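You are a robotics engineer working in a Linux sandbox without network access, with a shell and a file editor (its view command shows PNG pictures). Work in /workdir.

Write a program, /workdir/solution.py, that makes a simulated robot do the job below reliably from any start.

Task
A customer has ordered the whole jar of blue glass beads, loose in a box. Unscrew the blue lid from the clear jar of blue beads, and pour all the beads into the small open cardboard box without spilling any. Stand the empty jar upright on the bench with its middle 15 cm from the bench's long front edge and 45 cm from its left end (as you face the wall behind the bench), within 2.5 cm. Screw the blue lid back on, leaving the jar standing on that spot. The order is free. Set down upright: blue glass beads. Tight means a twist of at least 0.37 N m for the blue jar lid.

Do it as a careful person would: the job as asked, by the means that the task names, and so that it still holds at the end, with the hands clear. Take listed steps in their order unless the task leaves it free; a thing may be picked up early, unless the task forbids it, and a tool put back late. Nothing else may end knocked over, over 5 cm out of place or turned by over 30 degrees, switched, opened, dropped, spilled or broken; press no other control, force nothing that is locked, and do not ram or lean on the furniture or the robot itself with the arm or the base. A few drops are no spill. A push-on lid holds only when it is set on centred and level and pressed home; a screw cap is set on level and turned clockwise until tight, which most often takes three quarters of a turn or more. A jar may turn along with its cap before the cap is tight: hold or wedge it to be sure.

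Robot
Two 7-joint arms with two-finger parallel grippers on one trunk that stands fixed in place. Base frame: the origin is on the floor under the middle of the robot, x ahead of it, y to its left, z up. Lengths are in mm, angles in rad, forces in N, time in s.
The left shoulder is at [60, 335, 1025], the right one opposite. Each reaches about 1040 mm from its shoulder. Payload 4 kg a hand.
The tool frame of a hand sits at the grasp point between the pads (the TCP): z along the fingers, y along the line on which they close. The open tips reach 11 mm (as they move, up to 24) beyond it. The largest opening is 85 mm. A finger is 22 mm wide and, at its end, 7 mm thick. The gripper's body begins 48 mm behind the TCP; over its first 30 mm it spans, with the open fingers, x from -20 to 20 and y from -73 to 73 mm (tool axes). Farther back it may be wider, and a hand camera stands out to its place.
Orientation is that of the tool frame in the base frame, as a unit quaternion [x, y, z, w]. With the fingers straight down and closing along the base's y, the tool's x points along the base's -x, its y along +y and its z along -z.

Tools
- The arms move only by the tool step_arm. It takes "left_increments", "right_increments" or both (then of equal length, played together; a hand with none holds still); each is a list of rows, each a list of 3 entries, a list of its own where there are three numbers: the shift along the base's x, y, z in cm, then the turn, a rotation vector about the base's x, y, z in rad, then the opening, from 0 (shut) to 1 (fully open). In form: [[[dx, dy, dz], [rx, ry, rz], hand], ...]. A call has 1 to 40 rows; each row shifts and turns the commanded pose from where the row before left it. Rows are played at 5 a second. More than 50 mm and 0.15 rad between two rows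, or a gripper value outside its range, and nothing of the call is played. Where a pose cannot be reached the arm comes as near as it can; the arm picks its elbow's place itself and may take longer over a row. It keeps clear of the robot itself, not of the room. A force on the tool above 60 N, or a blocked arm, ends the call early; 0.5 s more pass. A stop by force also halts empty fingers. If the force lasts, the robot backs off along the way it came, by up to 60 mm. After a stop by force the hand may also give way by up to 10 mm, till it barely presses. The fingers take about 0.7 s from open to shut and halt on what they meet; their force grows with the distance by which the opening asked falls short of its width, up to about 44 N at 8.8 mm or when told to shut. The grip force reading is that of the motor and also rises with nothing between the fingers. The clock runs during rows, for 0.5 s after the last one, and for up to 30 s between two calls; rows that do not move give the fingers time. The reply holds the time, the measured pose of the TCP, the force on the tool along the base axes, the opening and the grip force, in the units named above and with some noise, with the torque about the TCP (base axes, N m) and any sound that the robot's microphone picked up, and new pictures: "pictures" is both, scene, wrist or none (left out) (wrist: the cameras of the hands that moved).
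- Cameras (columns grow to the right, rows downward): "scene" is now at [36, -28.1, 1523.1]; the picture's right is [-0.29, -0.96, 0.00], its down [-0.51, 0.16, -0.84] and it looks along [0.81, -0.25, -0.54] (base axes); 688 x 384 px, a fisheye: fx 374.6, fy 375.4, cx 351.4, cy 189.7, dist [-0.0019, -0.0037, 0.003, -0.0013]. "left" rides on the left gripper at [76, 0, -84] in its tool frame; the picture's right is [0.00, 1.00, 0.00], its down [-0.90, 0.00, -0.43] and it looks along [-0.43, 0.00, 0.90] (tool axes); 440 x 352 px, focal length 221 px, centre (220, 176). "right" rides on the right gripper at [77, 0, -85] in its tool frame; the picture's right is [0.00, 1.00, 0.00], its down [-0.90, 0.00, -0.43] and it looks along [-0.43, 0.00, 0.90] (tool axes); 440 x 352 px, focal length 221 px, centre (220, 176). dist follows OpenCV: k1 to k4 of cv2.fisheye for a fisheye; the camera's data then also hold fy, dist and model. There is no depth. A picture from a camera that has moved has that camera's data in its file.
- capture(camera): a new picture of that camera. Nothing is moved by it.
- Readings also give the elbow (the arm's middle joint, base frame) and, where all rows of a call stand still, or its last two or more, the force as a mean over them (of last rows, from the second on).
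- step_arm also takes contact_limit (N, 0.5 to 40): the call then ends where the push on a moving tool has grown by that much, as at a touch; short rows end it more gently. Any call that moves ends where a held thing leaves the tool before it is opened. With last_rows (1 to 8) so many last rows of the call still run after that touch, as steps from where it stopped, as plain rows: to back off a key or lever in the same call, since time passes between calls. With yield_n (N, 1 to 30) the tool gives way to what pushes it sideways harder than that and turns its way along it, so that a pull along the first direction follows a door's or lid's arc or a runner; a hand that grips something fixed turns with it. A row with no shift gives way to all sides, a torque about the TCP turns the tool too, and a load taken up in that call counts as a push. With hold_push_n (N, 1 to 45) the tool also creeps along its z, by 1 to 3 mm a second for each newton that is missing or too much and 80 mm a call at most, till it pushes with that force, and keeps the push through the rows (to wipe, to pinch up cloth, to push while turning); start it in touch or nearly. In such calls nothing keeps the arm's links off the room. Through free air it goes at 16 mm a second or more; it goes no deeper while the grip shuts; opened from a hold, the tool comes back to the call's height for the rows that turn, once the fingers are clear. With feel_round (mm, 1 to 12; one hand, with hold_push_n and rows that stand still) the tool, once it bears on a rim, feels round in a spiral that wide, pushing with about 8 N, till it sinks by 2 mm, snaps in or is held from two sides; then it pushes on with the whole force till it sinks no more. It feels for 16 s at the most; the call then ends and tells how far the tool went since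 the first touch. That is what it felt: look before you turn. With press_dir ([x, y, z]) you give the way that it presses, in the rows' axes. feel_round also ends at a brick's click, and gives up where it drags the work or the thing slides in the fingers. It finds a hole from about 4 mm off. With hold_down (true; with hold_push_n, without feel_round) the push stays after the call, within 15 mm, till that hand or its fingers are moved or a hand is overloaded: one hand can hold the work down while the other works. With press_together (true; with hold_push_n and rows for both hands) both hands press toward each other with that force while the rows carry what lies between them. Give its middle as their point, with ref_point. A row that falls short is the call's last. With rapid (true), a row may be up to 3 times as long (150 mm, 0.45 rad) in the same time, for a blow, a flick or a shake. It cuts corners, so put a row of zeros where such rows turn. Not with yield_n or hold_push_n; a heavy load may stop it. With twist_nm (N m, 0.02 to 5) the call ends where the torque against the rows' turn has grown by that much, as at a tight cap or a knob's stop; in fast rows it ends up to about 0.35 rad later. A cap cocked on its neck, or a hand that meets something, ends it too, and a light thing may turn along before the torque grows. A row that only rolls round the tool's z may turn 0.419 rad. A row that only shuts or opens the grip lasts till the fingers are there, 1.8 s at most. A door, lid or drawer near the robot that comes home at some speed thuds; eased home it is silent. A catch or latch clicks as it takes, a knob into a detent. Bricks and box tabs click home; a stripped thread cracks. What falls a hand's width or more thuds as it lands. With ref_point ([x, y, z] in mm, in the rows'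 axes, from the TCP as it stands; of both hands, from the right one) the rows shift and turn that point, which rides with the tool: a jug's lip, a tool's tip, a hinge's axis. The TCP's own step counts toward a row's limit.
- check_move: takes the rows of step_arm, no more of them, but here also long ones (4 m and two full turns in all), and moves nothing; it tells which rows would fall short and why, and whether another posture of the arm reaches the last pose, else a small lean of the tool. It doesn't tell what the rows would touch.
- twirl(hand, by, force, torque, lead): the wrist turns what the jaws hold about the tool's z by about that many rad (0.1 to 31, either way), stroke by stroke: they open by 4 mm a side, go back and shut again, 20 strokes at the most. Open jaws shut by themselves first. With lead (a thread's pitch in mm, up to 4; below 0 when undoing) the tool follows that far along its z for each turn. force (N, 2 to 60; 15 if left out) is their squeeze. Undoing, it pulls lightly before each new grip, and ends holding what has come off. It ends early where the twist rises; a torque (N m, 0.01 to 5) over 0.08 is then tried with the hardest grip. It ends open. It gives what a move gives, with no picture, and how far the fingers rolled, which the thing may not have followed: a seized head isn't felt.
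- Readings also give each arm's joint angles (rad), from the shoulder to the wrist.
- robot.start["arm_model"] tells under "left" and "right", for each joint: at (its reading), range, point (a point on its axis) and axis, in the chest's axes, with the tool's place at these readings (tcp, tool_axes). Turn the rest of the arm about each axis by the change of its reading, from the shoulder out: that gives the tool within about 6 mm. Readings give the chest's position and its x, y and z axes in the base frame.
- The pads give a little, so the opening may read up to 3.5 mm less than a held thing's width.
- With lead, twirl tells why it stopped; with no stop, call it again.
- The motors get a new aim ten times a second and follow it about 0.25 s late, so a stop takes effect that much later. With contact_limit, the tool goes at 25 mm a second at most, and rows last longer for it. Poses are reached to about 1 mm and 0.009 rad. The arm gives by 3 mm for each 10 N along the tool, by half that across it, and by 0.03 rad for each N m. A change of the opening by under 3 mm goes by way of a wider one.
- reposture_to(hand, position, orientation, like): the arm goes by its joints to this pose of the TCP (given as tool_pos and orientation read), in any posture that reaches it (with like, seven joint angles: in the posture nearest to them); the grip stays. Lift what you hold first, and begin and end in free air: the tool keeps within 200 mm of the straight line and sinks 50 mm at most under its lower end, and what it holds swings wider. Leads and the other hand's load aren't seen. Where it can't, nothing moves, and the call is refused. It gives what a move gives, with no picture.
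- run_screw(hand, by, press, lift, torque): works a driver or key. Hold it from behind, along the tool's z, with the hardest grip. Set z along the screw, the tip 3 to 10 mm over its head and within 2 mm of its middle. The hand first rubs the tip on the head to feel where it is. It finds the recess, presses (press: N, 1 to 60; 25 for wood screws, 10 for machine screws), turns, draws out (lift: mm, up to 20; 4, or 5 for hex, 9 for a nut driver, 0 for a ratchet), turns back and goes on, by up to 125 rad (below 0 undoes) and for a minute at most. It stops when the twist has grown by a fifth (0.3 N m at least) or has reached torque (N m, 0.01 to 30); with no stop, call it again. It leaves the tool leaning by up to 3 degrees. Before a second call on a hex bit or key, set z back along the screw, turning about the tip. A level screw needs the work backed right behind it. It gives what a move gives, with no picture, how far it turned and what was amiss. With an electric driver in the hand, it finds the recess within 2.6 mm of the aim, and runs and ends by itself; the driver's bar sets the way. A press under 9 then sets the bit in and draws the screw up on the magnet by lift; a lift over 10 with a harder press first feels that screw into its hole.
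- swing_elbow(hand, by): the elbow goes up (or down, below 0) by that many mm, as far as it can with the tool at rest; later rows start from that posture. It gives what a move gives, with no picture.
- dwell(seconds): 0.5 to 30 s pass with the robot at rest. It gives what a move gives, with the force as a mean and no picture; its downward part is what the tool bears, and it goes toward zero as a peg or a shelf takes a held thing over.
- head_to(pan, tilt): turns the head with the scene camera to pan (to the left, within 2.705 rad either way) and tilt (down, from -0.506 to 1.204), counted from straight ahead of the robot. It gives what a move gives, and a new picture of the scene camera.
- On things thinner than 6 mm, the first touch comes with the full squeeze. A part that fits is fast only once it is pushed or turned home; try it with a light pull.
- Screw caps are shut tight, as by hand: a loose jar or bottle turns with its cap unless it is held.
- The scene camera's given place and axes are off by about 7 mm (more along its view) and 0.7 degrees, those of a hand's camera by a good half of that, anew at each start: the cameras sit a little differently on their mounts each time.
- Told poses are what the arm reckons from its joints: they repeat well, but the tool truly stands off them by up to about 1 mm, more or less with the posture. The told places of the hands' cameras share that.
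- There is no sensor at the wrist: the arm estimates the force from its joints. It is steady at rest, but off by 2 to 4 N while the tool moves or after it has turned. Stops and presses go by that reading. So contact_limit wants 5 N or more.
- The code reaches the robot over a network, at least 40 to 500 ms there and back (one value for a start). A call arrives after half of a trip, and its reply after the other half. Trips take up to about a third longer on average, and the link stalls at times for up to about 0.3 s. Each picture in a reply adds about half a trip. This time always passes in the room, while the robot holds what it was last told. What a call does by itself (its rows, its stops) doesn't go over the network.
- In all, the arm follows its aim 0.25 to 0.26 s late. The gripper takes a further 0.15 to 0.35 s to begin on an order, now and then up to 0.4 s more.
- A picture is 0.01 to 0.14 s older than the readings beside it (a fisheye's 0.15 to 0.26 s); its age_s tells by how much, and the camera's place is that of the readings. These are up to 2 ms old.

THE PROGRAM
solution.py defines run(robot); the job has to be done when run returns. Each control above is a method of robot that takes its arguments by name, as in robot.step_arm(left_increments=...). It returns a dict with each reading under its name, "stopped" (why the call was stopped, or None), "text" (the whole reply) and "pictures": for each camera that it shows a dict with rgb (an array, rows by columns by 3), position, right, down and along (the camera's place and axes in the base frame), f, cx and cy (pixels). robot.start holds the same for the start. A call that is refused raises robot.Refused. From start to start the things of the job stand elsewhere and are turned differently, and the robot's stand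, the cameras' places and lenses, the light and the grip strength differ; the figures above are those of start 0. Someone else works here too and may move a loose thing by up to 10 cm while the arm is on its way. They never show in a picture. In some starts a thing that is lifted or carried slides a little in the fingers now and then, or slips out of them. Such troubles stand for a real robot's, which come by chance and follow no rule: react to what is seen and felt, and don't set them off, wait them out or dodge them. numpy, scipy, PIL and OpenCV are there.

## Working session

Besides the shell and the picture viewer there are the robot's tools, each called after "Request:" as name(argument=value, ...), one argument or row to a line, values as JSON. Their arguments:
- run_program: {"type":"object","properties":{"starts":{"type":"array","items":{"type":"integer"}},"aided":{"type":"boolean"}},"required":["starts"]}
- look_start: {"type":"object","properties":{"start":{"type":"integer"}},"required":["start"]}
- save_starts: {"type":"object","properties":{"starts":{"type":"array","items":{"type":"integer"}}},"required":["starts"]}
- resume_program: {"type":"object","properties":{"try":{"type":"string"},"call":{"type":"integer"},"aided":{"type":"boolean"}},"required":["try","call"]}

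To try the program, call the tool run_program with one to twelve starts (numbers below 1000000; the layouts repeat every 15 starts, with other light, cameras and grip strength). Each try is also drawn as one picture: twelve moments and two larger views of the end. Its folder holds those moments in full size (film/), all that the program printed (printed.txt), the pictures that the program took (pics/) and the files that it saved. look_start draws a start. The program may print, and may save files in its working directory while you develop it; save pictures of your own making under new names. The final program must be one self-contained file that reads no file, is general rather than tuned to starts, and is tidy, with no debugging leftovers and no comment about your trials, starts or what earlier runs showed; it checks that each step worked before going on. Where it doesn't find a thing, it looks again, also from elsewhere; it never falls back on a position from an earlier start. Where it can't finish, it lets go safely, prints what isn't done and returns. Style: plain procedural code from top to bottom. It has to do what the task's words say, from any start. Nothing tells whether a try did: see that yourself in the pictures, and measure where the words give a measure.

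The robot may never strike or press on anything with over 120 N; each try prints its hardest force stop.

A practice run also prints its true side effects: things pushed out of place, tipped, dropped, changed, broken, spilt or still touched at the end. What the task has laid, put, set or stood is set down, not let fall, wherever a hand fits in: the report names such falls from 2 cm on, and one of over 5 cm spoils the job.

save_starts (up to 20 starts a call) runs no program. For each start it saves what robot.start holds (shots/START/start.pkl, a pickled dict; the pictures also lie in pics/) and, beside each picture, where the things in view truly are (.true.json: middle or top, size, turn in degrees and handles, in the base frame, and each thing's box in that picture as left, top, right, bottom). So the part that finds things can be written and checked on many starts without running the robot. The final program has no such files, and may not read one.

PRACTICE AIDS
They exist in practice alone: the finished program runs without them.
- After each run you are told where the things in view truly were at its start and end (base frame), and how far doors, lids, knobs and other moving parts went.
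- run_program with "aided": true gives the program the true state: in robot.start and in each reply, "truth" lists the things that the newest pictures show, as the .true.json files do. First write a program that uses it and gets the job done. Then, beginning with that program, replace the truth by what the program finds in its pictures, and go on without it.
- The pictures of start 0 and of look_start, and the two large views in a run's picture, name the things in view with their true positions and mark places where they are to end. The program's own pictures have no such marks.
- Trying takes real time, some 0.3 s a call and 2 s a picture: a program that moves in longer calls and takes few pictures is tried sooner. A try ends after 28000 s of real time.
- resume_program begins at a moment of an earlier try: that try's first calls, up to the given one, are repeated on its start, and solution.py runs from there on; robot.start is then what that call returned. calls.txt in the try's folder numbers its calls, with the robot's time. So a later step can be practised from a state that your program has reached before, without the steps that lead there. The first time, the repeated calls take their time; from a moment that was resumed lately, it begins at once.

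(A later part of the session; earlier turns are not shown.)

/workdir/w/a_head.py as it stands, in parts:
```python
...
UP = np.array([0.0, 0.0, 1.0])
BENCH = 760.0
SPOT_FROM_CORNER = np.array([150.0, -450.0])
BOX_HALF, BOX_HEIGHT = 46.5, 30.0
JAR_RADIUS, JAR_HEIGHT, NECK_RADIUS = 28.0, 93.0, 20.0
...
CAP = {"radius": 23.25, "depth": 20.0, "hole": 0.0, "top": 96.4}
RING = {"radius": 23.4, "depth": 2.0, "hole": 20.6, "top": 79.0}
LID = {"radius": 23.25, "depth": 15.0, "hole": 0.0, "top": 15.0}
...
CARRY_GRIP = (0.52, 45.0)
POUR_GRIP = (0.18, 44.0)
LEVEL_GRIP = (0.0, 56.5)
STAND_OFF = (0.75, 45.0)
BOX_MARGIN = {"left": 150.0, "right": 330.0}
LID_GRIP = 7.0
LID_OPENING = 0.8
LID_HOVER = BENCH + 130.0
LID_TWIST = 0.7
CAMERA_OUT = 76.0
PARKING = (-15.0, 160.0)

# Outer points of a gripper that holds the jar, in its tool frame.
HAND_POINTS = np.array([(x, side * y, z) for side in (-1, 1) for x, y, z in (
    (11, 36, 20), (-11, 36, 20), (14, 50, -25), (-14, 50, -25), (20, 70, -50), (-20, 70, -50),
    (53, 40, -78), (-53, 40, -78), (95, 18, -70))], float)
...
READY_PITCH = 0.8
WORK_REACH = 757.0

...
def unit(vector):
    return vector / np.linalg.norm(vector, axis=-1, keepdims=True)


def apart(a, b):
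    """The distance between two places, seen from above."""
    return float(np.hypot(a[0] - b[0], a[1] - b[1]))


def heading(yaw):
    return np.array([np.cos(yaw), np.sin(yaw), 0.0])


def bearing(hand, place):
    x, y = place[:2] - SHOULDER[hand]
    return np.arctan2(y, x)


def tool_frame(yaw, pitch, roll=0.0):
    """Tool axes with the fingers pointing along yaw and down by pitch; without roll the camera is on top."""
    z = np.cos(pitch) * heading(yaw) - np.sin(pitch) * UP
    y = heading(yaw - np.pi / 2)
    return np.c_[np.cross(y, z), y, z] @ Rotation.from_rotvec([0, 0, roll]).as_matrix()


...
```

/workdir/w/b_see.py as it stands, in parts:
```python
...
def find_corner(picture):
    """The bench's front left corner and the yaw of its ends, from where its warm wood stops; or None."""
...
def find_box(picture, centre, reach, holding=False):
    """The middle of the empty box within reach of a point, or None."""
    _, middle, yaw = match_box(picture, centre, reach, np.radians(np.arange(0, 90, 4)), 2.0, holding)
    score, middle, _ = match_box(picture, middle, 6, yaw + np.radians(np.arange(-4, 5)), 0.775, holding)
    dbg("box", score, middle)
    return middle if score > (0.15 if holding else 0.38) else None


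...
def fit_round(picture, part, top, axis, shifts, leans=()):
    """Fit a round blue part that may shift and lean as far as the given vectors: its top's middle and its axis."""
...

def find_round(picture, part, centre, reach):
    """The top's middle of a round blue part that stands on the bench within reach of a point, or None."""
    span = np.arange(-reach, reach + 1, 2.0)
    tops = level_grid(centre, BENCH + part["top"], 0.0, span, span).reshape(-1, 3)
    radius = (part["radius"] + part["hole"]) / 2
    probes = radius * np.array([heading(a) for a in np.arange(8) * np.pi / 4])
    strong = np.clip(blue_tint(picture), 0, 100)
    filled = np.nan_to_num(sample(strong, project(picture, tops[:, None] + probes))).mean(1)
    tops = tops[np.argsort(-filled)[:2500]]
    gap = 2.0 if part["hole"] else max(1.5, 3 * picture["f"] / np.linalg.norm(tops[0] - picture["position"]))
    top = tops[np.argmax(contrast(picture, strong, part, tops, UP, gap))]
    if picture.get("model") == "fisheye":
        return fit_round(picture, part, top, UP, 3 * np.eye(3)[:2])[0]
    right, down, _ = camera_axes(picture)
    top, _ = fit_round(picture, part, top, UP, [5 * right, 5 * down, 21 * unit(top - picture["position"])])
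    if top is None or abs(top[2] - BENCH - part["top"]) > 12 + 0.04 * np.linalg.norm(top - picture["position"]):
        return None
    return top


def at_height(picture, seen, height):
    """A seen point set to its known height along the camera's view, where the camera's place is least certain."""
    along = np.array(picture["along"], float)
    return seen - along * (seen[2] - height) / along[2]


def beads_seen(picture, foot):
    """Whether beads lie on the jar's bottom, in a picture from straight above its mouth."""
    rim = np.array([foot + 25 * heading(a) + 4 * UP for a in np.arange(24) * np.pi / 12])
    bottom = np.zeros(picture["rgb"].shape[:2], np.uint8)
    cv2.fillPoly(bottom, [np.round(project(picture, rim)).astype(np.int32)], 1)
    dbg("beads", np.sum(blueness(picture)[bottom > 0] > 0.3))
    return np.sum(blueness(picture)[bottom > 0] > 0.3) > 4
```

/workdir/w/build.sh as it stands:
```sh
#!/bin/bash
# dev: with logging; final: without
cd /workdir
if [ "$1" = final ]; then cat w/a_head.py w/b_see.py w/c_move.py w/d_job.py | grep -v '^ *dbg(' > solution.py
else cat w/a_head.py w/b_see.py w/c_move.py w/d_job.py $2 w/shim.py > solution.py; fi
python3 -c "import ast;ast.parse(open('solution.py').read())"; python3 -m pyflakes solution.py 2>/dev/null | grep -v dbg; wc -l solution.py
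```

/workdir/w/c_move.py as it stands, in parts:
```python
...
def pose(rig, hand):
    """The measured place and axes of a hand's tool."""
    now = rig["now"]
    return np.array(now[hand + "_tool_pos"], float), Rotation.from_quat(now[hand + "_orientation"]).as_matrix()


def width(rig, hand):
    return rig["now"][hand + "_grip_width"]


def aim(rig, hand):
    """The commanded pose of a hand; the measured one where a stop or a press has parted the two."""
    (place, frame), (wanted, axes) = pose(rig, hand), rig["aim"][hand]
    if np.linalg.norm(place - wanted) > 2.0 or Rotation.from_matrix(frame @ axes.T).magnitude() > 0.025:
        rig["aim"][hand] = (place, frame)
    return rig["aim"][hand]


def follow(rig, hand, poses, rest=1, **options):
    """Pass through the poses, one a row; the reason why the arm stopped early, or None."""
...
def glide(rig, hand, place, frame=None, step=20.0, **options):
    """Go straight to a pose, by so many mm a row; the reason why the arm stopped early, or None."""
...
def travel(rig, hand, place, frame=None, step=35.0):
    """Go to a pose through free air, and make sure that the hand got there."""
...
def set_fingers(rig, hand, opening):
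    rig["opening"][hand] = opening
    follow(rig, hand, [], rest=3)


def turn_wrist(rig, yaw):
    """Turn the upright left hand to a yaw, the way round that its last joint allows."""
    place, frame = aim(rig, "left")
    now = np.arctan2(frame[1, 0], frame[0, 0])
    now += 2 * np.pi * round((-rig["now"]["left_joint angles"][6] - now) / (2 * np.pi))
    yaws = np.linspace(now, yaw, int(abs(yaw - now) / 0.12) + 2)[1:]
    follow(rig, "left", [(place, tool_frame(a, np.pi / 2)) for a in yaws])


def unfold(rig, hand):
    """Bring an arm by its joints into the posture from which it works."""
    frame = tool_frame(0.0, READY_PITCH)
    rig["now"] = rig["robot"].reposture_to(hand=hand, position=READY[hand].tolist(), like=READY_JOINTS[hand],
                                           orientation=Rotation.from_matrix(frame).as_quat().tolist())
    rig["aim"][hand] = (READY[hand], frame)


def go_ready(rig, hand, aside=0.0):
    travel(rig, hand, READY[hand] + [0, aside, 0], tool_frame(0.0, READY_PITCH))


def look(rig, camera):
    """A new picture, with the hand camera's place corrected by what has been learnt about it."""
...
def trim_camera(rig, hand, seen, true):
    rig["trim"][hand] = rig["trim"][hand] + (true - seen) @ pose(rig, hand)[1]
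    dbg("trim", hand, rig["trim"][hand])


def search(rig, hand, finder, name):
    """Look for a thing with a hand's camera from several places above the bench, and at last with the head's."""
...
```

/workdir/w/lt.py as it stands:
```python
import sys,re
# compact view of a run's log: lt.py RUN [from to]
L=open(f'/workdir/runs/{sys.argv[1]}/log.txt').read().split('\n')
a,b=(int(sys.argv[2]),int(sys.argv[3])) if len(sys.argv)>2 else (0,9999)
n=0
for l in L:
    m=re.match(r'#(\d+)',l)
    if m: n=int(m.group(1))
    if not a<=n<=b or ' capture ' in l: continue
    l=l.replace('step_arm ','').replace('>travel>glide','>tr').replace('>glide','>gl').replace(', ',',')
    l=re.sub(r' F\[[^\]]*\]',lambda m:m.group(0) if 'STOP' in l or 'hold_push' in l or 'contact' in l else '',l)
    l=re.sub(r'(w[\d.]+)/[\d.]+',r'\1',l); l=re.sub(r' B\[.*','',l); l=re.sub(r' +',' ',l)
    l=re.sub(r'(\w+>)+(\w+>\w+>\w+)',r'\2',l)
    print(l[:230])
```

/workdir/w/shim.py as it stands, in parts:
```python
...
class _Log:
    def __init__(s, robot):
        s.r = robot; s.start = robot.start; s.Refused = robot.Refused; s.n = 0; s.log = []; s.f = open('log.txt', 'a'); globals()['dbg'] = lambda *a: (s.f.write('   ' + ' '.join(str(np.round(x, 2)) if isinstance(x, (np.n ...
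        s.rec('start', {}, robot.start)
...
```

```bash
cd /workdir; cat > w/d_job.py <<'E'


# --------------------------------------------------------------------------------------------------- the bench

def on_bench(rig, offset):
    """The place at an offset from the bench's front left corner."""
    corner, yaw = rig["bench"]
    return corner + (offset[0] * heading(yaw) + offset[1] * heading(yaw + np.pi / 2))[:2]


def survey(rig):
    """Find the bench's corner, the box and the jar, and choose the work spot."""
    for hand in ("left", "right"):
        unfold(rig, hand)
    rig["bench"] = search(rig, "left", find_corner, "the bench's corner")
    dbg("bench", *rig["bench"])
    search_box(rig)
    search_jar(rig, "left")
    rig["work"] = np.array([min(on_bench(rig, (100.0, -300.0))[0], WORK_REACH),
                            np.clip(rig["box"][1] + 250, 290.0, 340.0)])


def sight_corner(rig):
    """Place the bench's corner exactly, from straight above its front edge."""
    for inset in (230.0, 150.0, 70.0):
        travel(rig, "left", np.r_[on_bench(rig, (-35.0, -inset)), BENCH + 260], tool_frame(0.0, 1.12))
        found = find_corner(look(rig, "left"))
        if found is not None and apart(found[0], rig["bench"][0]) < 50:
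            rig["bench"] = found
            dbg("bench", *rig["bench"])
            return


def search_box(rig):
    rig["box"] = search(rig, "right", lambda p: find_box(p, on_bench(rig, (160.0, -750.0)), 450), "the box")


def sight_box(rig):
    """Place the box from close above it, with the empty right hand; how far it is from where it was."""
    before = rig["box"]
    for _ in range(4):
        frame = tool_frame(bearing("right", rig["box"]), 0.85)
        travel(rig, "right", np.r_[rig["box"], BENCH + 60] - 200 * frame[:, 2], frame)
        box = find_box(look(rig, "right"), rig["box"], 120)
        if box is None:
            search_box(rig)
            continue
        moved, rig["box"] = apart(box, rig["box"]), box
        if moved < 40:
            return apart(box, before)
    raise RuntimeError("the box cannot be made out from near by")


# ----------------------------------------------------------------------------------------------------- the jar

def spot_jar(rig, picture, centre, reach):
    """The foot of the standing jar within reach of a point, or None."""
    top = find_round(picture, rig["top"], centre, reach)
    return None if top is None else at_height(picture, top, BENCH + rig["top"]["top"])[:2]


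def search_jar(rig, hand):
    rig["jar"] = search(rig, hand, lambda p: spot_jar(rig, p, on_bench(rig, (170.0, -480.0)), 330), "the upright jar")


def jar_is_there(rig, hand, tolerance):
    """Look for the jar where it was; if it is elsewhere, back the hand away, note its new place and say False."""
    jar = spot_jar(rig, look(rig, hand), rig["jar"], 130)
    dbg("jar", jar, rig["jar"])
    there = jar is not None and apart(jar, rig["jar"]) < tolerance
    if not there:
        withdraw(rig, hand)
    if jar is None:
        search_jar(rig, hand)
    else:
        rig["jar"] = jar
    return there


def grip_pose(hand, jar, grip, back=0.0):
    """The tool's pose for a side grip on a jar that stands at a place, or that far back from it."""
    pitch, height = grip
    frame = tool_frame(bearing(hand, jar), pitch)
    return np.r_[jar, BENCH + height] - (back + 6 * np.sin(pitch)) * frame[:, 2], frame


def withdraw(rig, hand):
    """Back the open hand away from the jar's place, if it is near it."""
    place = pose(rig, hand)[0]
    if apart(place, rig["jar"]) < 75 and place[2] < BENCH + 125:
        line = heading(bearing(hand, place))[:2]
        centre = place[:2] + line * max((rig["jar"] - place[:2]) @ line, 0)
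        travel(rig, hand, *grip_pose(hand, centre, (CARRY_GRIP[0], 50.0), 65.0), 15.0)
        travel(rig, hand, *grip_pose(hand, centre, STAND_OFF, 130.0))


def grip_jar(rig, hand, grip):
    """Take the standing jar in a side grip, looking again at each step of the way in; False if that failed."""
    release(rig, hand)
    stages = [(STAND_OFF, 130.0, 35.0), (CARRY_GRIP, 65.0, 20.0), (CARRY_GRIP, 30.0, 12.0), (grip, 0.0, 10.0)]
    gaps = [np.linalg.norm(grip_pose(hand, rig["jar"], stage, back)[0] - pose(rig, hand)[0])
            for stage, back, _ in stages]
    for stage, back, step in stages[np.argmin(gaps) if min(gaps) < 30 else 0:]:
        travel(rig, hand, *grip_pose(hand, rig["jar"], stage, back), step)
        if not jar_is_there(rig, hand, 40 if stage is STAND_OFF else 12):
            return False
    if apart(grip_pose(hand, rig["jar"], grip)[0], pose(rig, hand)[0]) > 2:
        travel(rig, hand, *grip_pose(hand, rig["jar"], grip), 5.0)
    set_fingers(rig, hand, 0.0)
    place, frame = pose(rig, hand)
    picture = look(rig, hand)
    seen = find_round(picture, rig["top"], rig["jar"], 24)
    if seen is None or abs(width(rig, hand) - 2 * JAR_RADIUS) > 4.5:
        release(rig, hand)
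        withdraw(rig, hand)
        return False
    top = at_height(picture, seen, BENCH + rig["top"]["top"])
    top -= (top - place) @ frame[:, 1] * frame[:, 1]
    trim_camera(rig, hand, seen, top)
    rig["jar"] = top[:2]
    rig["held"] = {"hand": hand, "foot": (np.r_[top[:2], BENCH] - place) @ frame, "axis": UP @ frame}
    return True


def release(rig, hand):
    if rig["opening"][hand] < 1:
        set_fingers(rig, hand, 1.0)
    rig["held"] = None


def jar_foot(rig):
    place, frame = pose(rig, rig["held"]["hand"])
    return place + frame @ rig["held"]["foot"]


def feel_jar(rig):
    """Measure anew how the jar sits in the hand, as it may slide there; False if it has slipped out."""
    held, part = rig["held"], rig["top"]
    if width(rig, held["hand"]) < 30:
        return False
    place, frame = pose(rig, held["hand"])
    axis = frame @ held["axis"]
    ahead = np.cross(axis, frame[:, 1])
    top, axis = fit_held(look(rig, held["hand"]), part, jar_foot(rig) + (part["top"] - 12) * axis, axis,
                         [24 * axis, 12 * ahead], 0.25 * ahead)
    if top is not None:
        held.update(foot=(top - part["top"] * axis - place) @ frame, axis=axis @ frame)
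    rig["jar"] = jar_foot(rig)[:2]
    dbg("held", held["foot"], held["axis"] * 57.3)
    return True


def grip_is_sound(rig):
    """Whether the fingers are still on the jar's straight wall."""
    held = rig["held"]
    return -held["foot"] @ held["axis"] < 54 and width(rig, held["hand"]) > 2 * JAR_RADIUS - 4.5


def upright_pose(rig, spot, lift):
    """The tool's pose that has the held jar upright, with its foot that far above a spot on the bench."""
    held = rig["held"]
    frame = tool_frame(bearing(held["hand"], spot), max(np.arctan2(-held["axis"][2], held["axis"][0]), 0.05))
    return np.r_[spot, BENCH + lift] - frame @ held["foot"], frame


def carry(rig, spot):
    """Carry the jar low over the bench to above a spot; False if it has to be gripped anew on the way."""
    hand = rig["held"]["hand"]
    start = jar_foot(rig)[:2]
    stops = np.linspace(start, spot, int(apart(start, spot) / 130) + 2)
    near_box = [apart(stop, rig["box"]) < BOX_MARGIN[hand] for stop in stops]
    for i, stop in enumerate(stops):
        high = any(near_box[max(i - 1, 0):i + 2])
        glide(rig, hand, *upright_pose(rig, stop, BOX_HEIGHT + 9 if high else 14.0), 15.0 if i else 6.0)
        if not feel_jar(rig) or not (high or grip_is_sound(rig)):
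            return False
    return True


def set_down(rig):
    """Stand the jar on the bench below it, if the hand still has it, and open the fingers."""
    hand = rig["held"]["hand"]
    for _ in range(3):
        if width(rig, hand) < 30:
            break
        glide(rig, hand, *upright_pose(rig, jar_foot(rig)[:2], -0.7), 5.0, contact_limit=10)
        if not feel_jar(rig) or jar_foot(rig)[2] < BENCH + 2:
            break
    release(rig, hand)


def bring_jar(rig, hand, spot, tolerance):
    """Stand the jar on a spot, and see that it is there; the open hand stays round it."""
    for _ in range(10):
        if grip_jar(rig, hand, CARRY_GRIP):
            carry(rig, spot)
            set_down(rig)
            if jar_is_there(rig, hand, 12) and apart(rig["jar"], spot) < tolerance:
                return
    raise RuntimeError("the jar could not be stood where it is wanted")


def hold_on_work_spot(rig, grip):
    """Have the right hand hold the jar while it stands on the work spot."""
    for _ in range(6):
        if apart(rig["jar"], rig["work"]) > WORK_TOLERANCE:
            bring_jar(rig, "right", rig["work"], WORK_TOLERANCE - 3)
        if grip_jar(rig, "right", grip) and apart(rig["jar"], rig["work"]) <= WORK_TOLERANCE:
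            return
    raise RuntimeError("the jar could not be held on the work spot")


def fetch_jar(rig):
    """Bring the jar to the work spot, and learn from its lid where both hand cameras truly sit."""
    for _ in range(4):
        bring_jar(rig, "left", rig["work"], WORK_TOLERANCE - 3)
        withdraw(rig, "left")
        travel(rig, "left", np.r_[rig["jar"] - [20, 0], BENCH + 165], tool_frame(0.0, np.pi / 2))
        if calibrate_left(rig) and calibrate_right(rig):
            return
        go_ready(rig, "right")
        lift_left(rig)
        search_jar(rig, "left")
    raise RuntimeError("the lid cannot be made out from above")


def calibrate_left(rig):
    """The upright left hand sees the lid from two opposite sides, so that its camera's error cancels."""
    travel(rig, "left", np.r_[rig["jar"], BENCH + 145])
    seen = []
    for yaw in (np.pi / 2, 0.0, LID_YAW):
        turn_wrist(rig, yaw)
        seen.append(find_round(look(rig, "left"), CAP, rig["jar"], 30))
    if any(top is None for top in seen):
        return False
    middle = np.r_[(seen[0] + seen[2])[:2] / 2, BENCH + CAP["top"]]
    if apart(seen[1] - middle, np.cross(UP, seen[2] - middle)) > 3:
        return False
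    trim_camera(rig, "left", seen[2], middle)
    rig["jar"] = middle[:2]
    return True


def calibrate_right(rig):
    """The right camera sees the lid together with the left one, which is exact by now."""
    travel(rig, "left", np.r_[rig["jar"] + [0, CAMERA_OUT], LID_HOVER])
    for stage, back in ((STAND_OFF, 130.0), (CARRY_GRIP, 65.0)):
        travel(rig, "right", *grip_pose("right", rig["jar"], stage, back), 25.0)
        exact, seen = (find_round(look(rig, hand), CAP, rig["jar"], 30) for hand in ("left", "right"))
        if exact is None or seen is None or apart(exact, rig["jar"]) > 3:
            return False
        trim_camera(rig, "right", seen, np.r_[rig["jar"], BENCH + CAP["top"]])
    return True


def lift_left(rig):
    """Take the upright, empty left hand up from the work spot."""
    travel(rig, "left", pose(rig, "left")[0] + [-40, 0, 45])
    turn_wrist(rig, 0.0)


# ----------------------------------------------------------------------------------------------------- the lid

def twirl(rig, **options):
    rig["now"] = rig["robot"].twirl(hand="left", force=30, **options)
    rig["aim"]["left"] = pose(rig, "left")
    return rig["now"]["stopped"] or ""


def has_lid(rig):
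    return rig["opening"]["left"] == 0 and abs(width(rig, "left") - 2 * LID["radius"]) < 5


def left_to_height(rig, height, step, **options):
    glide(rig, "left", np.r_[aim(rig, "left")[0][:2], height], step=step, **options)


def watch_jar(rig):
    """Raise the left hand, put its camera straight over the jar and take a picture."""
    if pose(rig, "left")[0][2] < LID_HOVER - 3:
        left_to_height(rig, LID_HOVER, 12.0)
    glide(rig, "left", np.r_[rig["jar"] + [0, CAMERA_OUT], LID_HOVER], step=15.0)
    turn_wrist(rig, LID_YAW)
    return look(rig, "left")


def undo_lid(rig, top):
    """Grip the lid on the held jar and turn it off its thread."""
    set_fingers(rig, "left", LID_OPENING)
    travel(rig, "left", np.r_[top[:2], LID_HOVER], tool_frame(LID_YAW, np.pi / 2), 20.0)
    left_to_height(rig, BENCH + CAP["top"] + LID_GRIP, 5.0, contact_limit=10)
    for _ in range(2):
        if "come off" in twirl(rig, by=-12.0, lead=-THREAD_PITCH):
            break
    rig["opening"]["left"] = 0.0 if width(rig, "left") < 2 * LID["radius"] + 4 else LID_OPENING


def unscrew(rig):
    """Take the lid off the jar, and keep it in the left hand."""
    for _ in range(4):
        hold_on_work_spot(rig, LEVEL_GRIP)
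        top = find_round(watch_jar(rig), CAP, rig["jar"], 20)
        if top is not None:
            undo_lid(rig, top)
        if find_round(watch_jar(rig), RING, rig["jar"], 12) is not None:
            rig["top"] = RING
            return secure_lid(rig)
    raise RuntimeError("the lid did not come off")


def park_lid(rig):
    """Hold the lid just above the bench, out of the right hand's way."""
    place = pose(rig, "left")[0]
    if apart(place, rig["work"] + PARKING) > 10:
        left_to_height(rig, LID_HOVER, 12.0)
        glide(rig, "left", np.r_[rig["work"] + PARKING, LID_HOVER], step=20.0)
        place = pose(rig, "left")[0]
    if place[2] > BENCH + 40:
        left_to_height(rig, BENCH + 36, 15.0)


def lay_lid_down(rig):
    park_lid(rig)
    left_to_height(rig, BENCH + LID["top"] + LID_GRIP + 2, 4.0, contact_limit=6)
    set_fingers(rig, "left", LID_OPENING)


def feel_lid(rig):
    """The middle of the held lid's top, if it sits squarely in the left hand; else None."""
    if not has_lid(rig):
        return None
    place, frame = pose(rig, "left")
    x, y, z = frame.T
    top, axis = fit_held(look(rig, "left"), LID, place + LID_GRIP * z, -z, [9 * x, 2 * y, 12 * z], 0.15 * x)
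    if top is None:
        return None
    offset = (top - place) @ frame
    dbg("lid", offset, axis @ frame * 57.3)
    square = abs(offset[0]) < 3 and offset[2] < LID_GRIP + 8 and abs(axis @ x) < 0.02
    return top - offset[1] * y if square else None


def search_lid(rig):
    """Look for the lid on the bench, from several places round the work spot."""
    left_to_height(rig, LID_HOVER + 15, 15.0)
    for offset in (PARKING, (-25.0, CAMERA_OUT), (-40.0, 220.0)):
        travel(rig, "left", np.r_[rig["work"] + offset, LID_HOVER + 15])
        lid = find_round(look(rig, "left"), LID, rig["work"] + offset, 200)
        if lid is not None:
            return lid
    raise RuntimeError("the lid is nowhere to be seen")


def secure_lid(rig):
    """Have the lid squarely in the left hand, gripping it anew on the bench if need be."""
    for _ in range(5):
        if feel_lid(rig) is not None:
            return
        if has_lid(rig):
            lay_lid_down(rig)
        set_fingers(rig, "left", LID_OPENING)
        lid = search_lid(rig)
        for height in (LID_HOVER + 15, BENCH + 50):
            travel(rig, "left", np.r_[lid[:2], height], step=20.0)
            lid = find_round(look(rig, "left"), LID, lid[:2], 120)
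            if lid is None or apart(lid, pose(rig, "left")[0]) > 8:
                break
        else:
            glide(rig, "left", np.r_[lid[:2], BENCH + LID["top"] + LID_GRIP + 2], step=5.0, contact_limit=10)
            set_fingers(rig, "left", 0.0)
            left_to_height(rig, BENCH + 36, 5.0)
    raise RuntimeError("the lid could not be picked up")


def seat_lid(rig):
    """Set the held lid over the jar's neck and press it on; False if it has not sunk on to the thread."""
    ring = find_round(watch_jar(rig), RING, rig["jar"], 12)
    dbg("ring from left", ring, rig["jar"])
    if ring is None:
        return False
    glide(rig, "left", np.r_[ring[:2], LID_HOVER], step=12.0)
    lid = feel_lid(rig)
    if lid is None:
        return False
    home = ring + (CAP["top"] - RING["top"]) * UP
    glide(rig, "left", aim(rig, "left")[0] + home + 8 * UP - lid, step=4.0, contact_limit=8)
    for options in ({}, {"feel_round": 4}):
        follow(rig, "left", [], rest=10, hold_push_n=6, **options)
        lid = feel_lid(rig)
        dbg("seated", lid, home)
        if lid is not None and lid[2] < home[2] + 6.5:
            return True
    return False


def lid_is_home(rig):
    """Whether the right camera sees the lid level and right down on the jar."""
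    frame = pose(rig, "right")[1]
    level = BENCH + CAP["top"]
    top, axis = fit_round(look(rig, "right"), CAP, np.r_[rig["jar"], level], UP, 5 * frame.T, 0.1 * frame.T[1:])
    dbg("closed", top, axis)
    return top is not None and top[2] < level + 2 and axis[2] > np.cos(0.07)


def screw_on(rig):
    """Set the lid on the held jar, turn it tight and see that it sits home."""
    for _ in range(5):
        secure_lid(rig)
        if seat_lid(rig):
            tight = "torque asked" in twirl(rig, by=12.0, lead=THREAD_PITCH, torque=LID_TWIST)
            turned = rig["now"]["fingers rolled"]
            rig["opening"]["left"] = LID_OPENING
            top = find_round(watch_jar(rig), CAP, rig["jar"], 20)
            if tight and turned > 2.5 and lid_is_home(rig):
                rig["top"] = CAP
                return
            if top is not None:
                undo_lid(rig, top)
        watch_jar(rig)
        hold_on_work_spot(rig, LEVEL_GRIP)
    raise RuntimeError("the lid did not go on tight")


# ---------------------------------------------------------------------------------------------------- the pour

def pour_pose(rig, roll):
    """The tool's pose at a roll, with the jar's lip over the box and all parts just above its rim."""
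    frame = tool_frame(bearing("right", rig["box"]), np.interp(roll, (2.15, 2.85), (0.42, 0.25)), roll)
    foot, axis = frame @ rig["held"]["foot"], frame @ rig["held"]["axis"]
    downhill = unit(axis[2] * axis - UP)
    lip = foot + JAR_HEIGHT * axis + NECK_RADIUS * downhill
    wall = [foot + height * axis + JAR_RADIUS * downhill for height in (0.0, 72.0)]
    lowest = min(np.min(HAND_POINTS @ frame[2]), lip[2], wall[0][2], wall[1][2])
    place = rig["box"] - 16 * unit(axis[:2]) - lip[:2]
    return np.r_[place, BENCH + BOX_HEIGHT + 5 - lowest], frame


def roll_to(rig, first, last, step, rest=1):
    """Roll the jar over the box between two angles in degrees; False if it is no longer held well."""
    rolls = np.radians(np.linspace(first, last, int(abs(last - first) / step) + 2))
    if not glide(rig, "right", *pour_pose(rig, rolls[0]), 15.0, rest=0):
        follow(rig, "right", [pour_pose(rig, roll) for roll in rolls[1:]], rest=rest)
    return feel_jar(rig) and grip_is_sound(rig)


def pour(rig, trusted):
    """Take the jar to the box, tip it out and bring it back; False if the box is not seen where it was."""
    yaw = bearing("right", rig["box"]) - 0.35
    beside, view = (rig["box"] + (left * heading(yaw + np.pi / 2) - back * heading(yaw))[:2]
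                    for left, back in ((115, 40), (95, 60)))
    box_stays = True
    if carry(rig, beside) and grip_is_sound(rig):
        glide(rig, "right", np.r_[view, BENCH + 115], tool_frame(yaw, 0.7, 0.8), 15.0)
        box = None if trusted else find_box(look(rig, "right"), rig["box"], 110, holding=True)
        box_stays = trusted or (box is not None and apart(box, rig["box"]) < 12)
        if box_stays and feel_jar(rig) and roll_to(rig, 60, 85, 4.0):
            rig["pours"] += 1
            follow(rig, "right", [pour_pose(rig, roll) for roll in np.radians(np.arange(86, 166, 1.3))], rest=6)
            roll_to(rig, 165, 45, 5.0)
        if feel_jar(rig):
            glide(rig, "right", *upright_pose(rig, beside, BOX_HEIGHT + 12), 12.0)
    if feel_jar(rig):
        carry(rig, rig["work"])
    set_down(rig)
    return box_stays


def empty_jar(rig):
    """Pour until the jar, back on the work spot, shows no bead."""
    doubted = False
    for _ in range(6):
        park_lid(rig)
        release(rig, "right")
        trusted = rig["pours"] > 0
        if not trusted:
            withdraw(rig, "right")
            trusted = sight_box(rig) < 6 and doubted
        hold_on_work_spot(rig, POUR_GRIP)
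        doubted = not pour(rig, trusted)
        if rig["pours"]:
            hold_on_work_spot(rig, LEVEL_GRIP)
            secure_lid(rig)
            if not beads_seen(watch_jar(rig), np.r_[rig["jar"], BENCH]):
                return
    raise RuntimeError("beads are left in the jar")


# ----------------------------------------------------------------------------------------------------- the job

def stand_on_spot(rig):
    """Stand the closed jar on its spot, and see it there with the hands clear."""
    release(rig, "right")
    withdraw(rig, "right")
    go_ready(rig, "right")
    lift_left(rig)
    sight_corner(rig)
    spot = on_bench(rig, SPOT_FROM_CORNER)
    for _ in range(3):
        bring_jar(rig, "left", spot, 7.0)
        withdraw(rig, "left")
        if jar_is_there(rig, "left", 5.0):
            return go_ready(rig, "left")
    raise RuntimeError("the jar does not stay on its spot")


def let_go(rig):
    """Put down whatever is held and raise the hands."""
    if rig["held"]:
        hand = rig["held"]["hand"]
        if feel_jar(rig) and jar_foot(rig)[2] > BENCH + 4:
            carry(rig, rig["work"])
            set_down(rig)
        release(rig, hand)
        withdraw(rig, hand)
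    if has_lid(rig):
        lay_lid_down(rig)
    for hand in ("left", "right"):
        place = pose(rig, hand)[0]
        glide(rig, hand, np.r_[place[:2], max(place[2], BENCH + 150)])


def run(robot):
    rig = {"robot": robot, "now": robot.start, "opening": {"left": 1.0, "right": 1.0},
           "trim": {"left": np.zeros(3), "right": np.zeros(3)}, "top": CAP, "held": None, "pours": 0}
    rig["aim"] = {hand: pose(rig, hand) for hand in ("left", "right")}
    steps = [("find the jar and the box", survey), ("fetch the jar", fetch_jar), ("unscrew the lid", unscrew),
             ("pour the beads into the box", empty_jar), ("screw the lid back on", screw_on),
             ("stand the jar on its spot", stand_on_spot)]
    for index, (_, step) in enumerate(steps):
        try:
            step(rig)
        except (RuntimeError, robot.Refused) as trouble:
            print(f"Stopped: {trouble}. Not done: {'; '.join(name for name, _ in steps[index:])}.")
            try:
                let_go(rig)
            except (RuntimeError, robot.Refused) as further:
                print(f"The hands could not be cleared: {further}.")
            return
    print("Done: the jar is poured out into the box, closed and on its spot.")
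E
python3 - <<'E'
p='/workdir/w/a_head.py'; s=open(p).read()
s=s.replace('WORK_REACH = 757.0','WORK_REACH, WORK_TOLERANCE = 754.0, 14.0').replace('LID_TWIST = 0.7\n','LID_TWIST = 0.7\nLID_YAW = -np.pi / 2\nTHREAD_PITCH = 3.0\n')
open(p,'w').write(s)
p='/workdir/w/b_see.py'; s=open(p).read()
s=s.replace('''def find_round(''','''def fit_held(picture, part, top, axis, shifts, lean):
    """Fit a round part between the fingers; a lean too slight to be told from noise counts as none."""
    top, leaning = fit_round(picture, part, top, axis, shifts, [lean])
    if top is not None and leaning @ axis > np.cos(0.07):
        return fit_round(picture, part, top, axis, 3 * unit(np.array(shifts)))
    return top, leaning


def find_round(''')
open(p,'w').write(s)
p='/workdir/w/c_move.py'; s=open(p).read()
s=s.replace('''    yaws = np.linspace(now, yaw, int(abs(yaw - now) / 0.12) + 2)[1:]
    follow(rig, "left", [(place, tool_frame(a, np.pi / 2)) for a in yaws])
''','''    if abs(yaw - now) > 0.005:
        yaws = np.linspace(now, yaw, int(abs(yaw - now) / 0.12) + 2)[1:]
        follow(rig, "left", [(place, tool_frame(a, np.pi / 2)) for a in yaws])
''')
open(p,'w').write(s)
p='/workdir/w/shim.py'; s=open(p).read()
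s=s.replace("s.n = 0;","s.n = 0; np.set_printoptions(suppress=True);")
open(p,'w').write(s)
E
w/build.sh dev
```

```text
977 solution.py
```

Request:
run_program(
  starts=[31,32,33,35,40,43],
  aided=true,
)

```text
start 31: the program ran to its end; ended at 398 s after 229 calls; force stops 0; side effects: none; picture: runs/011_start31/film.png
truly, at the start (base frame, mm): blue bead jar middle [710.0, 76.0, 806.0], turned 7.0 degrees; gift box middle [793.0, -90.0, 775.0], turned -122.0 degrees; bench front strip top [780.0, -350.0, 760.0], turned -90.0 degrees; blue jar lid middle [710.0, 76.0, 849.0], turned 7.0 degrees
truly, at the end (base frame, mm): blue bead jar middle [741.0, 290.0, 806.0], turned 27.0 degrees; gift box middle [793.0, -90.0, 775.0], turned -122.0 degrees; blue jar lid middle [725.0, 449.0, 767.0], turned -153.0 degrees; measuring jug middle [975.0, 480.0, 818.0], turned -110.0 degrees; grimy silver ring middle [950.0, 150.0, 764.0], turned -90.0 degrees; grimy narrow bangle middle [965.0, 230.0, 765.0], turned -90.0 degrees; cleaner start button middle [1035.0, 340.0, 809.0], slid to -0.0 (shut 0.0, open 2.0); ultrasonic cleaner middle [1112.0, 370.0, 821.0], turned -90.0 degrees; cleaner lid middle [1129.0, 370.0, 886.0], turned to -0.0 degrees (shut 0.0, open 105.0); spinner bowl middle [1070.0, 120.0, 802.0], turned to -0.0 degrees (shut 0.0, open 360.0); bead spinner middle [1070.0, 120.0, 768.0], turned -90.0 degrees
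truly, parts that move: spinner bowl turns from 0 (shut) to 360 (open) degrees: -0 at the start, -0 to -0 on the way, -0 at the end; findings box lid turns from 0 (shut) to 150 (open) degrees: 150 at the start, 150 to 150 on the way, 150 at the end; cleaner start button slides from 0 (shut) to 2 (open) mm: -0 at the start, -0 to -0 on the way, -0 at the end; cleaner lid turns from 0 (shut) to 105 (open) degrees: -0 at the start, -0 to -0 on the way, -0 at the end
Stopped: the lid did not go on tight. Not done: screw the lid back on; stand the jar on its spot.

start 32: the program ran to its end; ended at 512 s after 229 calls; force stops 0; side effects: none; picture: runs/011_start32/film.png
truly, at the start (base frame, mm): blue bead jar middle [796.0, 72.0, 806.0], turned -73.0 degrees; gift box middle [674.0, -153.0, 775.0], turned 108.0 degrees; bench front strip top [730.0, -400.0, 760.0], turned -90.0 degrees
truly, at the end (base frame, mm): blue bead jar middle [691.0, 292.0, 806.0], turned -60.0 degrees; gift box middle [674.0, -153.0, 775.0], turned 108.0 degrees; bench front strip top [730.0, -400.0, 760.0], turned -90.0 degrees; blue jar lid middle [676.0, 450.0, 767.0], turned 122.0 degrees; measuring jug middle [925.0, 430.0, 818.0], turned -110.0 degrees; grimy narrow bangle middle [915.0, 180.0, 765.0], turned -90.0 degrees; grimy silver ring middle [900.0, 100.0, 764.0], turned -90.0 degrees; cleaner start button middle [985.0, 290.0, 809.0], slid to -0.0 (shut 0.0, open 2.0); ultrasonic cleaner middle [1062.0, 320.0, 821.0], turned -90.0 degrees; cleaner lid middle [1079.0, 320.0, 886.0], turned to -0.0 degrees (shut 0.0, open 105.0); spinner bowl middle [1020.0, 70.0, 802.0], turned to -0.0 degrees (shut 0.0, open 360.0)
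truly, parts that move: spinner bowl turns from 0 (shut) to 360 (open) degrees: -0 at the start, -0 to -0 on the way, -0 at the end; cleaner start button slides from 0 (shut) to 2 (open) mm: -0 at the start, -0 to -0 on the way, -0 at the end; findings box lid turns from 0 (shut) to 150 (open) degrees: 150 at the start, 150 to 150 on the way, 150 at the end; cleaner lid turns from 0 (shut) to 105 (open) degrees: -0 at the start, -0 to -0 on the way, -0 at the end
Stopped: the lid did not go on tight. Not done: screw the lid back on; stand the jar on its spot.

start 33: the program ran to its end; ended at 608 s after 377 calls; force stops 0; side effects: none; picture: runs/011_start33/film.png
truly, at the start (base frame, mm): blue bead jar middle [767.0, 12.0, 806.0], turned -12.0 degrees; gift box middle [787.0, -217.0, 775.0], turned -121.0 degrees; bench front strip top [730.0, -400.0, 760.0], turned -90.0 degrees
truly, at the end (base frame, mm): blue bead jar middle [694.0, 291.0, 806.0], turned 0.0 degrees; blue jar lid middle [685.0, 449.0, 767.0], turned -168.0 degrees; measuring jug middle [925.0, 430.0, 818.0], turned -110.0 degrees; grimy narrow bangle middle [915.0, 180.0, 765.0], turned -90.0 degrees; cleaner start button middle [985.0, 290.0, 809.0], slid to -0.0 (shut 0.0, open 2.0); bead stacking peg middle [900.0, 5.0, 817.0], turned -90.0 degrees; ultrasonic cleaner middle [1062.0, 320.0, 821.0], turned -90.0 degrees; cleaner lid middle [1079.0, 320.0, 886.0], turned to -0.0 degrees (shut 0.0, open 105.0); spinner bowl middle [1020.0, 70.0, 802.0], turned to -0.0 degrees (shut 0.0, open 360.0); bead spinner middle [1020.0, 70.0, 768.0], turned -90.0 degrees
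truly, parts that move: spinner bowl turns from 0 (shut) to 360 (open) degrees: -0 at the start, -0 to -0 on the way, -0 at the end; findings box lid turns from 0 (shut) to 150 (open) degrees: 150 at the start, 150 to 150 on the way, 150 at the end; cleaner start button slides from 0 (shut) to 2 (open) mm: -0 at the start, -0 to -0 on the way, -0 at the end; cleaner lid turns from 0 (shut) to 105 (open) degrees: -0 at the start, -0 to -0 on the way, -0 at the end
Stopped: the right hand did not get to [701. 292. 804.] (out of reach). Not done: pour the beads into the box; screw the lid back on; stand the jar on its spot.

start 35: the program ran to its end; ended at 400 s after 229 calls; force stops 0; side effects: none; picture: runs/011_start35/film.png
truly, at the start (base frame, mm): blue bead jar middle [825.0, 177.0, 806.0], turned -179.0 degrees; gift box middle [736.0, -253.0, 775.0], turned -160.0 degrees; bench front strip top [780.0, -300.0, 760.0], turned -90.0 degrees
truly, at the end (base frame, mm): blue bead jar middle [750.0, 293.0, 806.0], turned -178.0 degrees; gift box middle [736.0, -253.0, 775.0], turned -160.0 degrees; bench front strip top [780.0, -300.0, 760.0], turned -90.0 degrees; blue jar lid middle [731.0, 450.0, 767.0], turned -171.0 degrees; measuring jug middle [975.0, 530.0, 818.0], turned -110.0 degrees; grimy silver ring middle [950.0, 200.0, 764.0], turned -90.0 degrees; grimy narrow bangle middle [965.0, 280.0, 765.0], turned -90.0 degrees; bead stacking peg middle [950.0, 105.0, 817.0], turned -90.0 degrees; ultrasonic cleaner middle [1112.0, 420.0, 821.0], turned -90.0 degrees; cleaner lid middle [1129.0, 420.0, 886.0], turned to -0.0 degrees (shut 0.0, open 105.0); spinner bowl middle [1070.0, 170.0, 802.0], turned to -0.0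 degrees (shut 0.0, open 360.0); bead spinner middle [1070.0, 170.0, 768.0], turned -90.0 degrees
truly, parts that move: spinner bowl turns from 0 (shut) to 360 (open) degrees: -0 at the start, -0 to -0 on the way, -0 at the end; findings box lid turns from 0 (shut) to 150 (open) degrees: 150 at the start, 150 to 150 on the way, 150 at the end; cleaner start button slides from 0 (shut) to 2 (open) mm: -0 at the start, -0 to -0 on the way, -0 at the end; cleaner lid turns from 0 (shut) to 105 (open) degrees: -0 at the start, -0 to -0 on the way, -0 at the end
Stopped: the lid did not go on tight. Not done: screw the lid back on; stand the jar on its spot.

start 40: the program ran to its end; ended at 421 s after 224 calls; force stops 0; side effects: none; picture: runs/011_start40/film.png
truly, at the start (base frame, mm): blue bead jar middle [835.0, 53.0, 806.0], turned -49.0 degrees; gift box middle [789.0, -70.0, 775.0], turned 38.0 degrees; bench front strip top [830.0, -350.0, 760.0], turned -90.0 degrees
truly, at the end (base frame, mm): blue bead jar middle [759.0, 289.0, 806.0], turned -33.0 degrees; gift box middle [789.0, -70.0, 775.0], turned 38.0 degrees; blue jar lid middle [739.0, 450.0, 767.0], turned 146.0 degrees; measuring jug middle [1025.0, 480.0, 818.0], turned -110.0 degrees; grimy silver ring middle [1000.0, 150.0, 764.0], turned -90.0 degrees; grimy narrow bangle middle [1015.0, 230.0, 765.0], turned -90.0 degrees; ultrasonic cleaner middle [1162.0, 370.0, 821.0], turned -90.0 degrees; cleaner lid middle [1179.0, 370.0, 886.0], turned to -0.0 degrees (shut 0.0, open 105.0)
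truly, parts that move: findings box lid turns from 0 (shut) to 150 (open) degrees: 150 at the start, 150 to 150 on the way, 150 at the end; spinner bowl turns from 0 (shut) to 360 (open) degrees: -0 at the start, -0 to -0 on the way, -0 at the end; cleaner start button slides from 0 (shut) to 2 (open) mm: -0 at the start, -0 to -0 on the way, -0 at the end; cleaner lid turns from 0 (shut) to 105 (open) degrees: -0 at the start, -0 to -0 on the way, -0 at the end
Stopped: the lid did not go on tight. Not done: screw the lid back on; stand the jar on its spot.

start 43: the program ran to its end; ended at 429 s after 254 calls; force stops 0; side effects: none; picture: runs/011_start43/film.png
truly, at the start (base frame, mm): blue bead jar middle [703.0, 37.0, 806.0], turned 99.0 degrees; gift box middle [711.0, -395.0, 775.0], turned 139.0 degrees; bench front strip top [780.0, -350.0, 760.0], turned -90.0 degrees
truly, at the end (base frame, mm): blue bead jar middle [745.0, 289.0, 806.0], turned 119.0 degrees; gift box middle [711.0, -395.0, 775.0], turned 139.0 degrees; bench front strip top [780.0, -350.0, 760.0], turned -90.0 degrees; blue jar lid middle [731.0, 450.0, 767.0], turned 116.0 degrees; measuring jug middle [975.0, 480.0, 818.0], turned -110.0 degrees; grimy silver ring middle [950.0, 150.0, 764.0], turned -90.0 degrees; grimy narrow bangle middle [965.0, 230.0, 765.0], turned -90.0 degrees; cleaner start button middle [1035.0, 340.0, 809.0], slid to -0.0 (shut 0.0, open 2.0); bead stacking peg middle [950.0, 55.0, 817.0], turned -90.0 degrees; ultrasonic cleaner middle [1112.0, 370.0, 821.0], turned -90.0 degrees; cleaner lid middle [1129.0, 370.0, 886.0], turned to -0.0 degrees (shut 0.0, open 105.0); spinner bowl middle [1070.0, 120.0, 802.0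], turned to -0.0 degrees (shut 0.0, open 360.0); bead spinner middle [1070.0, 120.0, 768.0], turned -90.0 degrees
truly, parts that move: findings box lid turns from 0 (shut) to 150 (open) degrees: 150 at the start, 150 to 150 on the way, 150 at the end; spinner bowl turns from 0 (shut) to 360 (open) degrees: -0 at the start, -0 to -0 on the way, -0 at the end; cleaner start button slides from 0 (shut) to 2 (open) mm: -0 at the start, -0 to -0 on the way, -0 at the end; cleaner lid turns from 0 (shut) to 105 (open) degrees: -0 at the start, -0 to -0 on the way, -0 at the end
Stopped: the lid did not go on tight. Not done: screw the lid back on; stand the jar on its spot.
```

```bash
cd /workdir; n=$(grep -m1 seat_lid runs/011_start31/log.txt | sed 's/#\([0-9]*\).*/\1/'); python3 w/lt.py 011_start31 $((n-3)) $((n+14)); echo; grep -n " box \|beads\|STOP" runs/011_start33/log.txt | cut -c1-220; python3 w/lt.py 011_start33 352 380 | grep -v " fit"
```

```text
#123 223.2 empty_jar>watch_jar>gl | l [740.7,367.4,890.2] w47.2 J[739,289,806]/27/0 L[740,367,875]/-153/0
 beads 0
 fit 0.90214765 [740.53 367.88 881.53] [ 0. -0.85 57.29]
 fit 0.9201411 [740.58 367.96 881.79] [ 0. 0. 57.3]
 lid [-0.56 0.12 8.41] [ 0. 0. -57.3]
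#126 224.4 seat_lid>watch_jar>gl | l [740.8,367.5,890.5] w47.2 J[739,289,806]/27/0 L[740,367,875]/-153/0
 fit 0.99712384 [738.57 291.02 839.08] [ 0. 0. 57.3]
 ring from left [738.57 291.02 839.08] [740.84 291.62]
#128 226.8 screw_on>seat_lid>gl | l [738.6,290.8,891.0] w47.2 J[739,289,806]/27/0 L[738,290,875]/-153/0
 fit 0.8908192 [738.74 291.12 883.08] [-0.01 2.02 57.26]
 fit 0.8698084 [738.62 291.37 882.17] [ 0. 0. 57.3]
 lid [-0.57 -0.02 8.83] [ 0. 0. -57.3]
#130 228.8 screw_on>seat_lid>gl contact_limit=8 | l [738.9,290.5,872.7] F[1.1,-0.1,0.5] w47.2 J[739,289,806]/27/0 L[738,290,857]/-153/0
#131 231.3 screw_on>seat_lid hold_push_n=6 | l [739.3,290.6,867.5] F[-0.1,-0.1,5.5] w47.2 J[739,290,806]/27/0 L[739,290,852]/-153/0
 fit 0.94633627 [739.23 286.06 860.45] [-0.22 -8.79 56.62]
 lid [4.54 0.11 7.04] [ 8.71 0. -56.63]
 seated None [738.57 291.02 856.48]
#133 248.2 screw_on>seat_lid hold_push_n=6 feel_round=4 | l [741.3,292.5,867.6] F[-6.3,-4.7,7.4] w47.2 ; the left tool went since the first touch: [1.9,2.1,0.1] J[740,291,807]/27/0 L[741,292,852]/-152/1
 fit 0.9445221 [740.99 287.77 859.79] [ 0.4 -10.96 56.24]
 lid [4.67 0.35 7.84] [ 11.36 0. -56.16]
 seated None [738.57 291.02 856.48]
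#135 249.7 watch_jar>left_to_height>gl | l [742.8,297.5,884.3] w47.2 J[740,289,807]/27/0 L[742,297,869]/-152/0
#136 251.5 screw_on>watch_jar>gl | l [741.0,367.7,890.2] w47.2 J[739,290,807]/27/0 L[741,367,875]/-152/0
#137 252.4 screw_on>watch_jar>turn_wrist | l [741.2,368.2,889.9] w47.2 J[739,290,807]/27/0 L[741,367,874]/-153/0
#139 254.0 grip_jar>release>set_fingers | r [740.9,291.3,815.8] w85.1 J[739,290,806]/27/0 L[741,367,874]/-153/0
#140 255.0 hold_on_work_spot>grip_jar>tr | r [740.9,291.3,815.8] w85.1 J[739,290,806]/27/0 L[741,367,875]/-153/0

9:   box 0.57522404 [ 788.25 -210.67]
138:#75 142.5 twirl unscrew>undo_lid>twirl force=30 by=-12.0 lead=-3.0 | l [688.2, 294.1, 873.2] F[1.2, -2.9, -5.2] w46.7/37.6 STOP it has come off its thread and is still held ; fingers rolled: -7.697 ; strokes: 4 J[690
156:   box 0.6538803 [ 789.24 -214.46]
205:   box 0.43830276 [ 788.48 -216.4 ]
279:   beads 254
396:   beads 345
511:   beads 358
616:   beads 377
734:   beads 387
#352 574.5 pour>set_down>gl contact_limit=10 | r [702.9,292.1,805.4] F[-5.0,-5.3,24.4] w53.6 J[694,289,813]/0/0 L[684,449,782]/-168/1
 held [-37.66 -0.05 0.69] [57.01 0.04 -5.77]
#354 576.5 set_down>release>set_fingers | r [702.7,292.1,805.6] w85.1 J[694,289,806]/0/0 L[684,449,782]/-168/1
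#355 577.7 hold_on_work_spot>grip_jar>tr | r [699.2,288.2,815.0] w85.1 J[694,289,806]/0/0 L[684,449,782]/-168/1
 jar [703.91 293.35] [699.99 289.75]
#357 579.1 hold_on_work_spot>grip_jar>tr | r [702.7,292.4,814.9] w85.1 J[694,289,806]/0/0 L[684,449,782]/-168/1
#358 580.9 hold_on_work_spot>grip_jar>set_fingers | r [702.9,292.4,815.1] w53.6 J[694,290,806]/0/0 L[684,449,782]/-168/1
 trim right [-2.76 2.53 6.35]
 lid [-1.32 -0.66 7.69] [ 0. -0. -57.3]
#361 584.6 watch_jar>left_to_height>gl | l [684.2,448.7,889.4] w46.7 J[694,290,807]/0/0 L[684,448,875]/-168/1
#362 586.6 empty_jar>watch_jar>gl | l [704.8,368.7,889.9] w46.7 J[694,290,807]/0/0 L[704,369,875]/-168/1
 beads 387
#364 587.8 park_lid>left_to_height>gl | l [704.8,368.8,890.4] w46.7 J[694,290,807]/0/0 L[704,369,876]/-168/1
#365 589.6 empty_jar>park_lid>gl | l [684.5,450.0,891.0] w46.7 J[694,291,807]/0/0 L[684,450,876]/-168/1
#366 591.8 park_lid>left_to_height>gl | l [684.5,449.4,796.4] w46.7 J[694,291,807]/0/0 L[684,449,782]/-168/1
#367 593.6 empty_jar>release>set_fingers | r [703.0,293.2,815.3] w85.1 J[694,291,806]/0/0 L[684,449,782]/-168/1
#368 594.9 hold_on_work_spot>grip_jar>tr | r [708.2,297.2,802.8] w85.1 J[694,291,806]/0/0 L[685,449,781]/-168/1
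#369 595.8 hold_on_work_spot>grip_jar>tr | r [703.2,292.4,801.2] w85.1 J[694,291,806]/0/0 L[685,449,781]/-168/1
 jar [701.77 292.27] [704.16 293.63]
#371 597.2 hold_on_work_spot>grip_jar>tr | r [700.7,291.8,800.1] w85.1 J[694,291,806]/0/0 L[685,449,781]/-168/1
#372 598.2 hold_on_work_spot>grip_jar>tr | r [699.5,290.0,799.3] w85.1 J[694,291,806]/0/0 L[685,449,781]/-168/1
#373 599.4 hold_on_work_spot>grip_jar>tr | r [699.4,290.3,799.1] w85.1 J[694,291,806]/0/0 L[685,449,781]/-168/1
#374 601.7 lay_lid_down>left_to_height>gl contact_limit=6 | l [685.0,449.6,785.0] F[-1.5,-1.5,-0.8] w46.7 J[694,291,806]/0/0 L[685,449,770]/-168/1
#375 603.5 let_go>lay_lid_down>set_fingers | l [685.0,449.6,785.2] w68.3 J[694,291,806]/0/0 L[685,449,767]/-168/0
#376 605.7 let_go>gl | l [684.9,448.4,911.2] w68.3 J[694,291,806]/0/0 L[685,449,767]/-168/0
#377 607.7 let_go>gl | r [697.5,289.3,904.5] w85.1 J[694,291,806]/0/0 L[685,449,767]/-168/0
```

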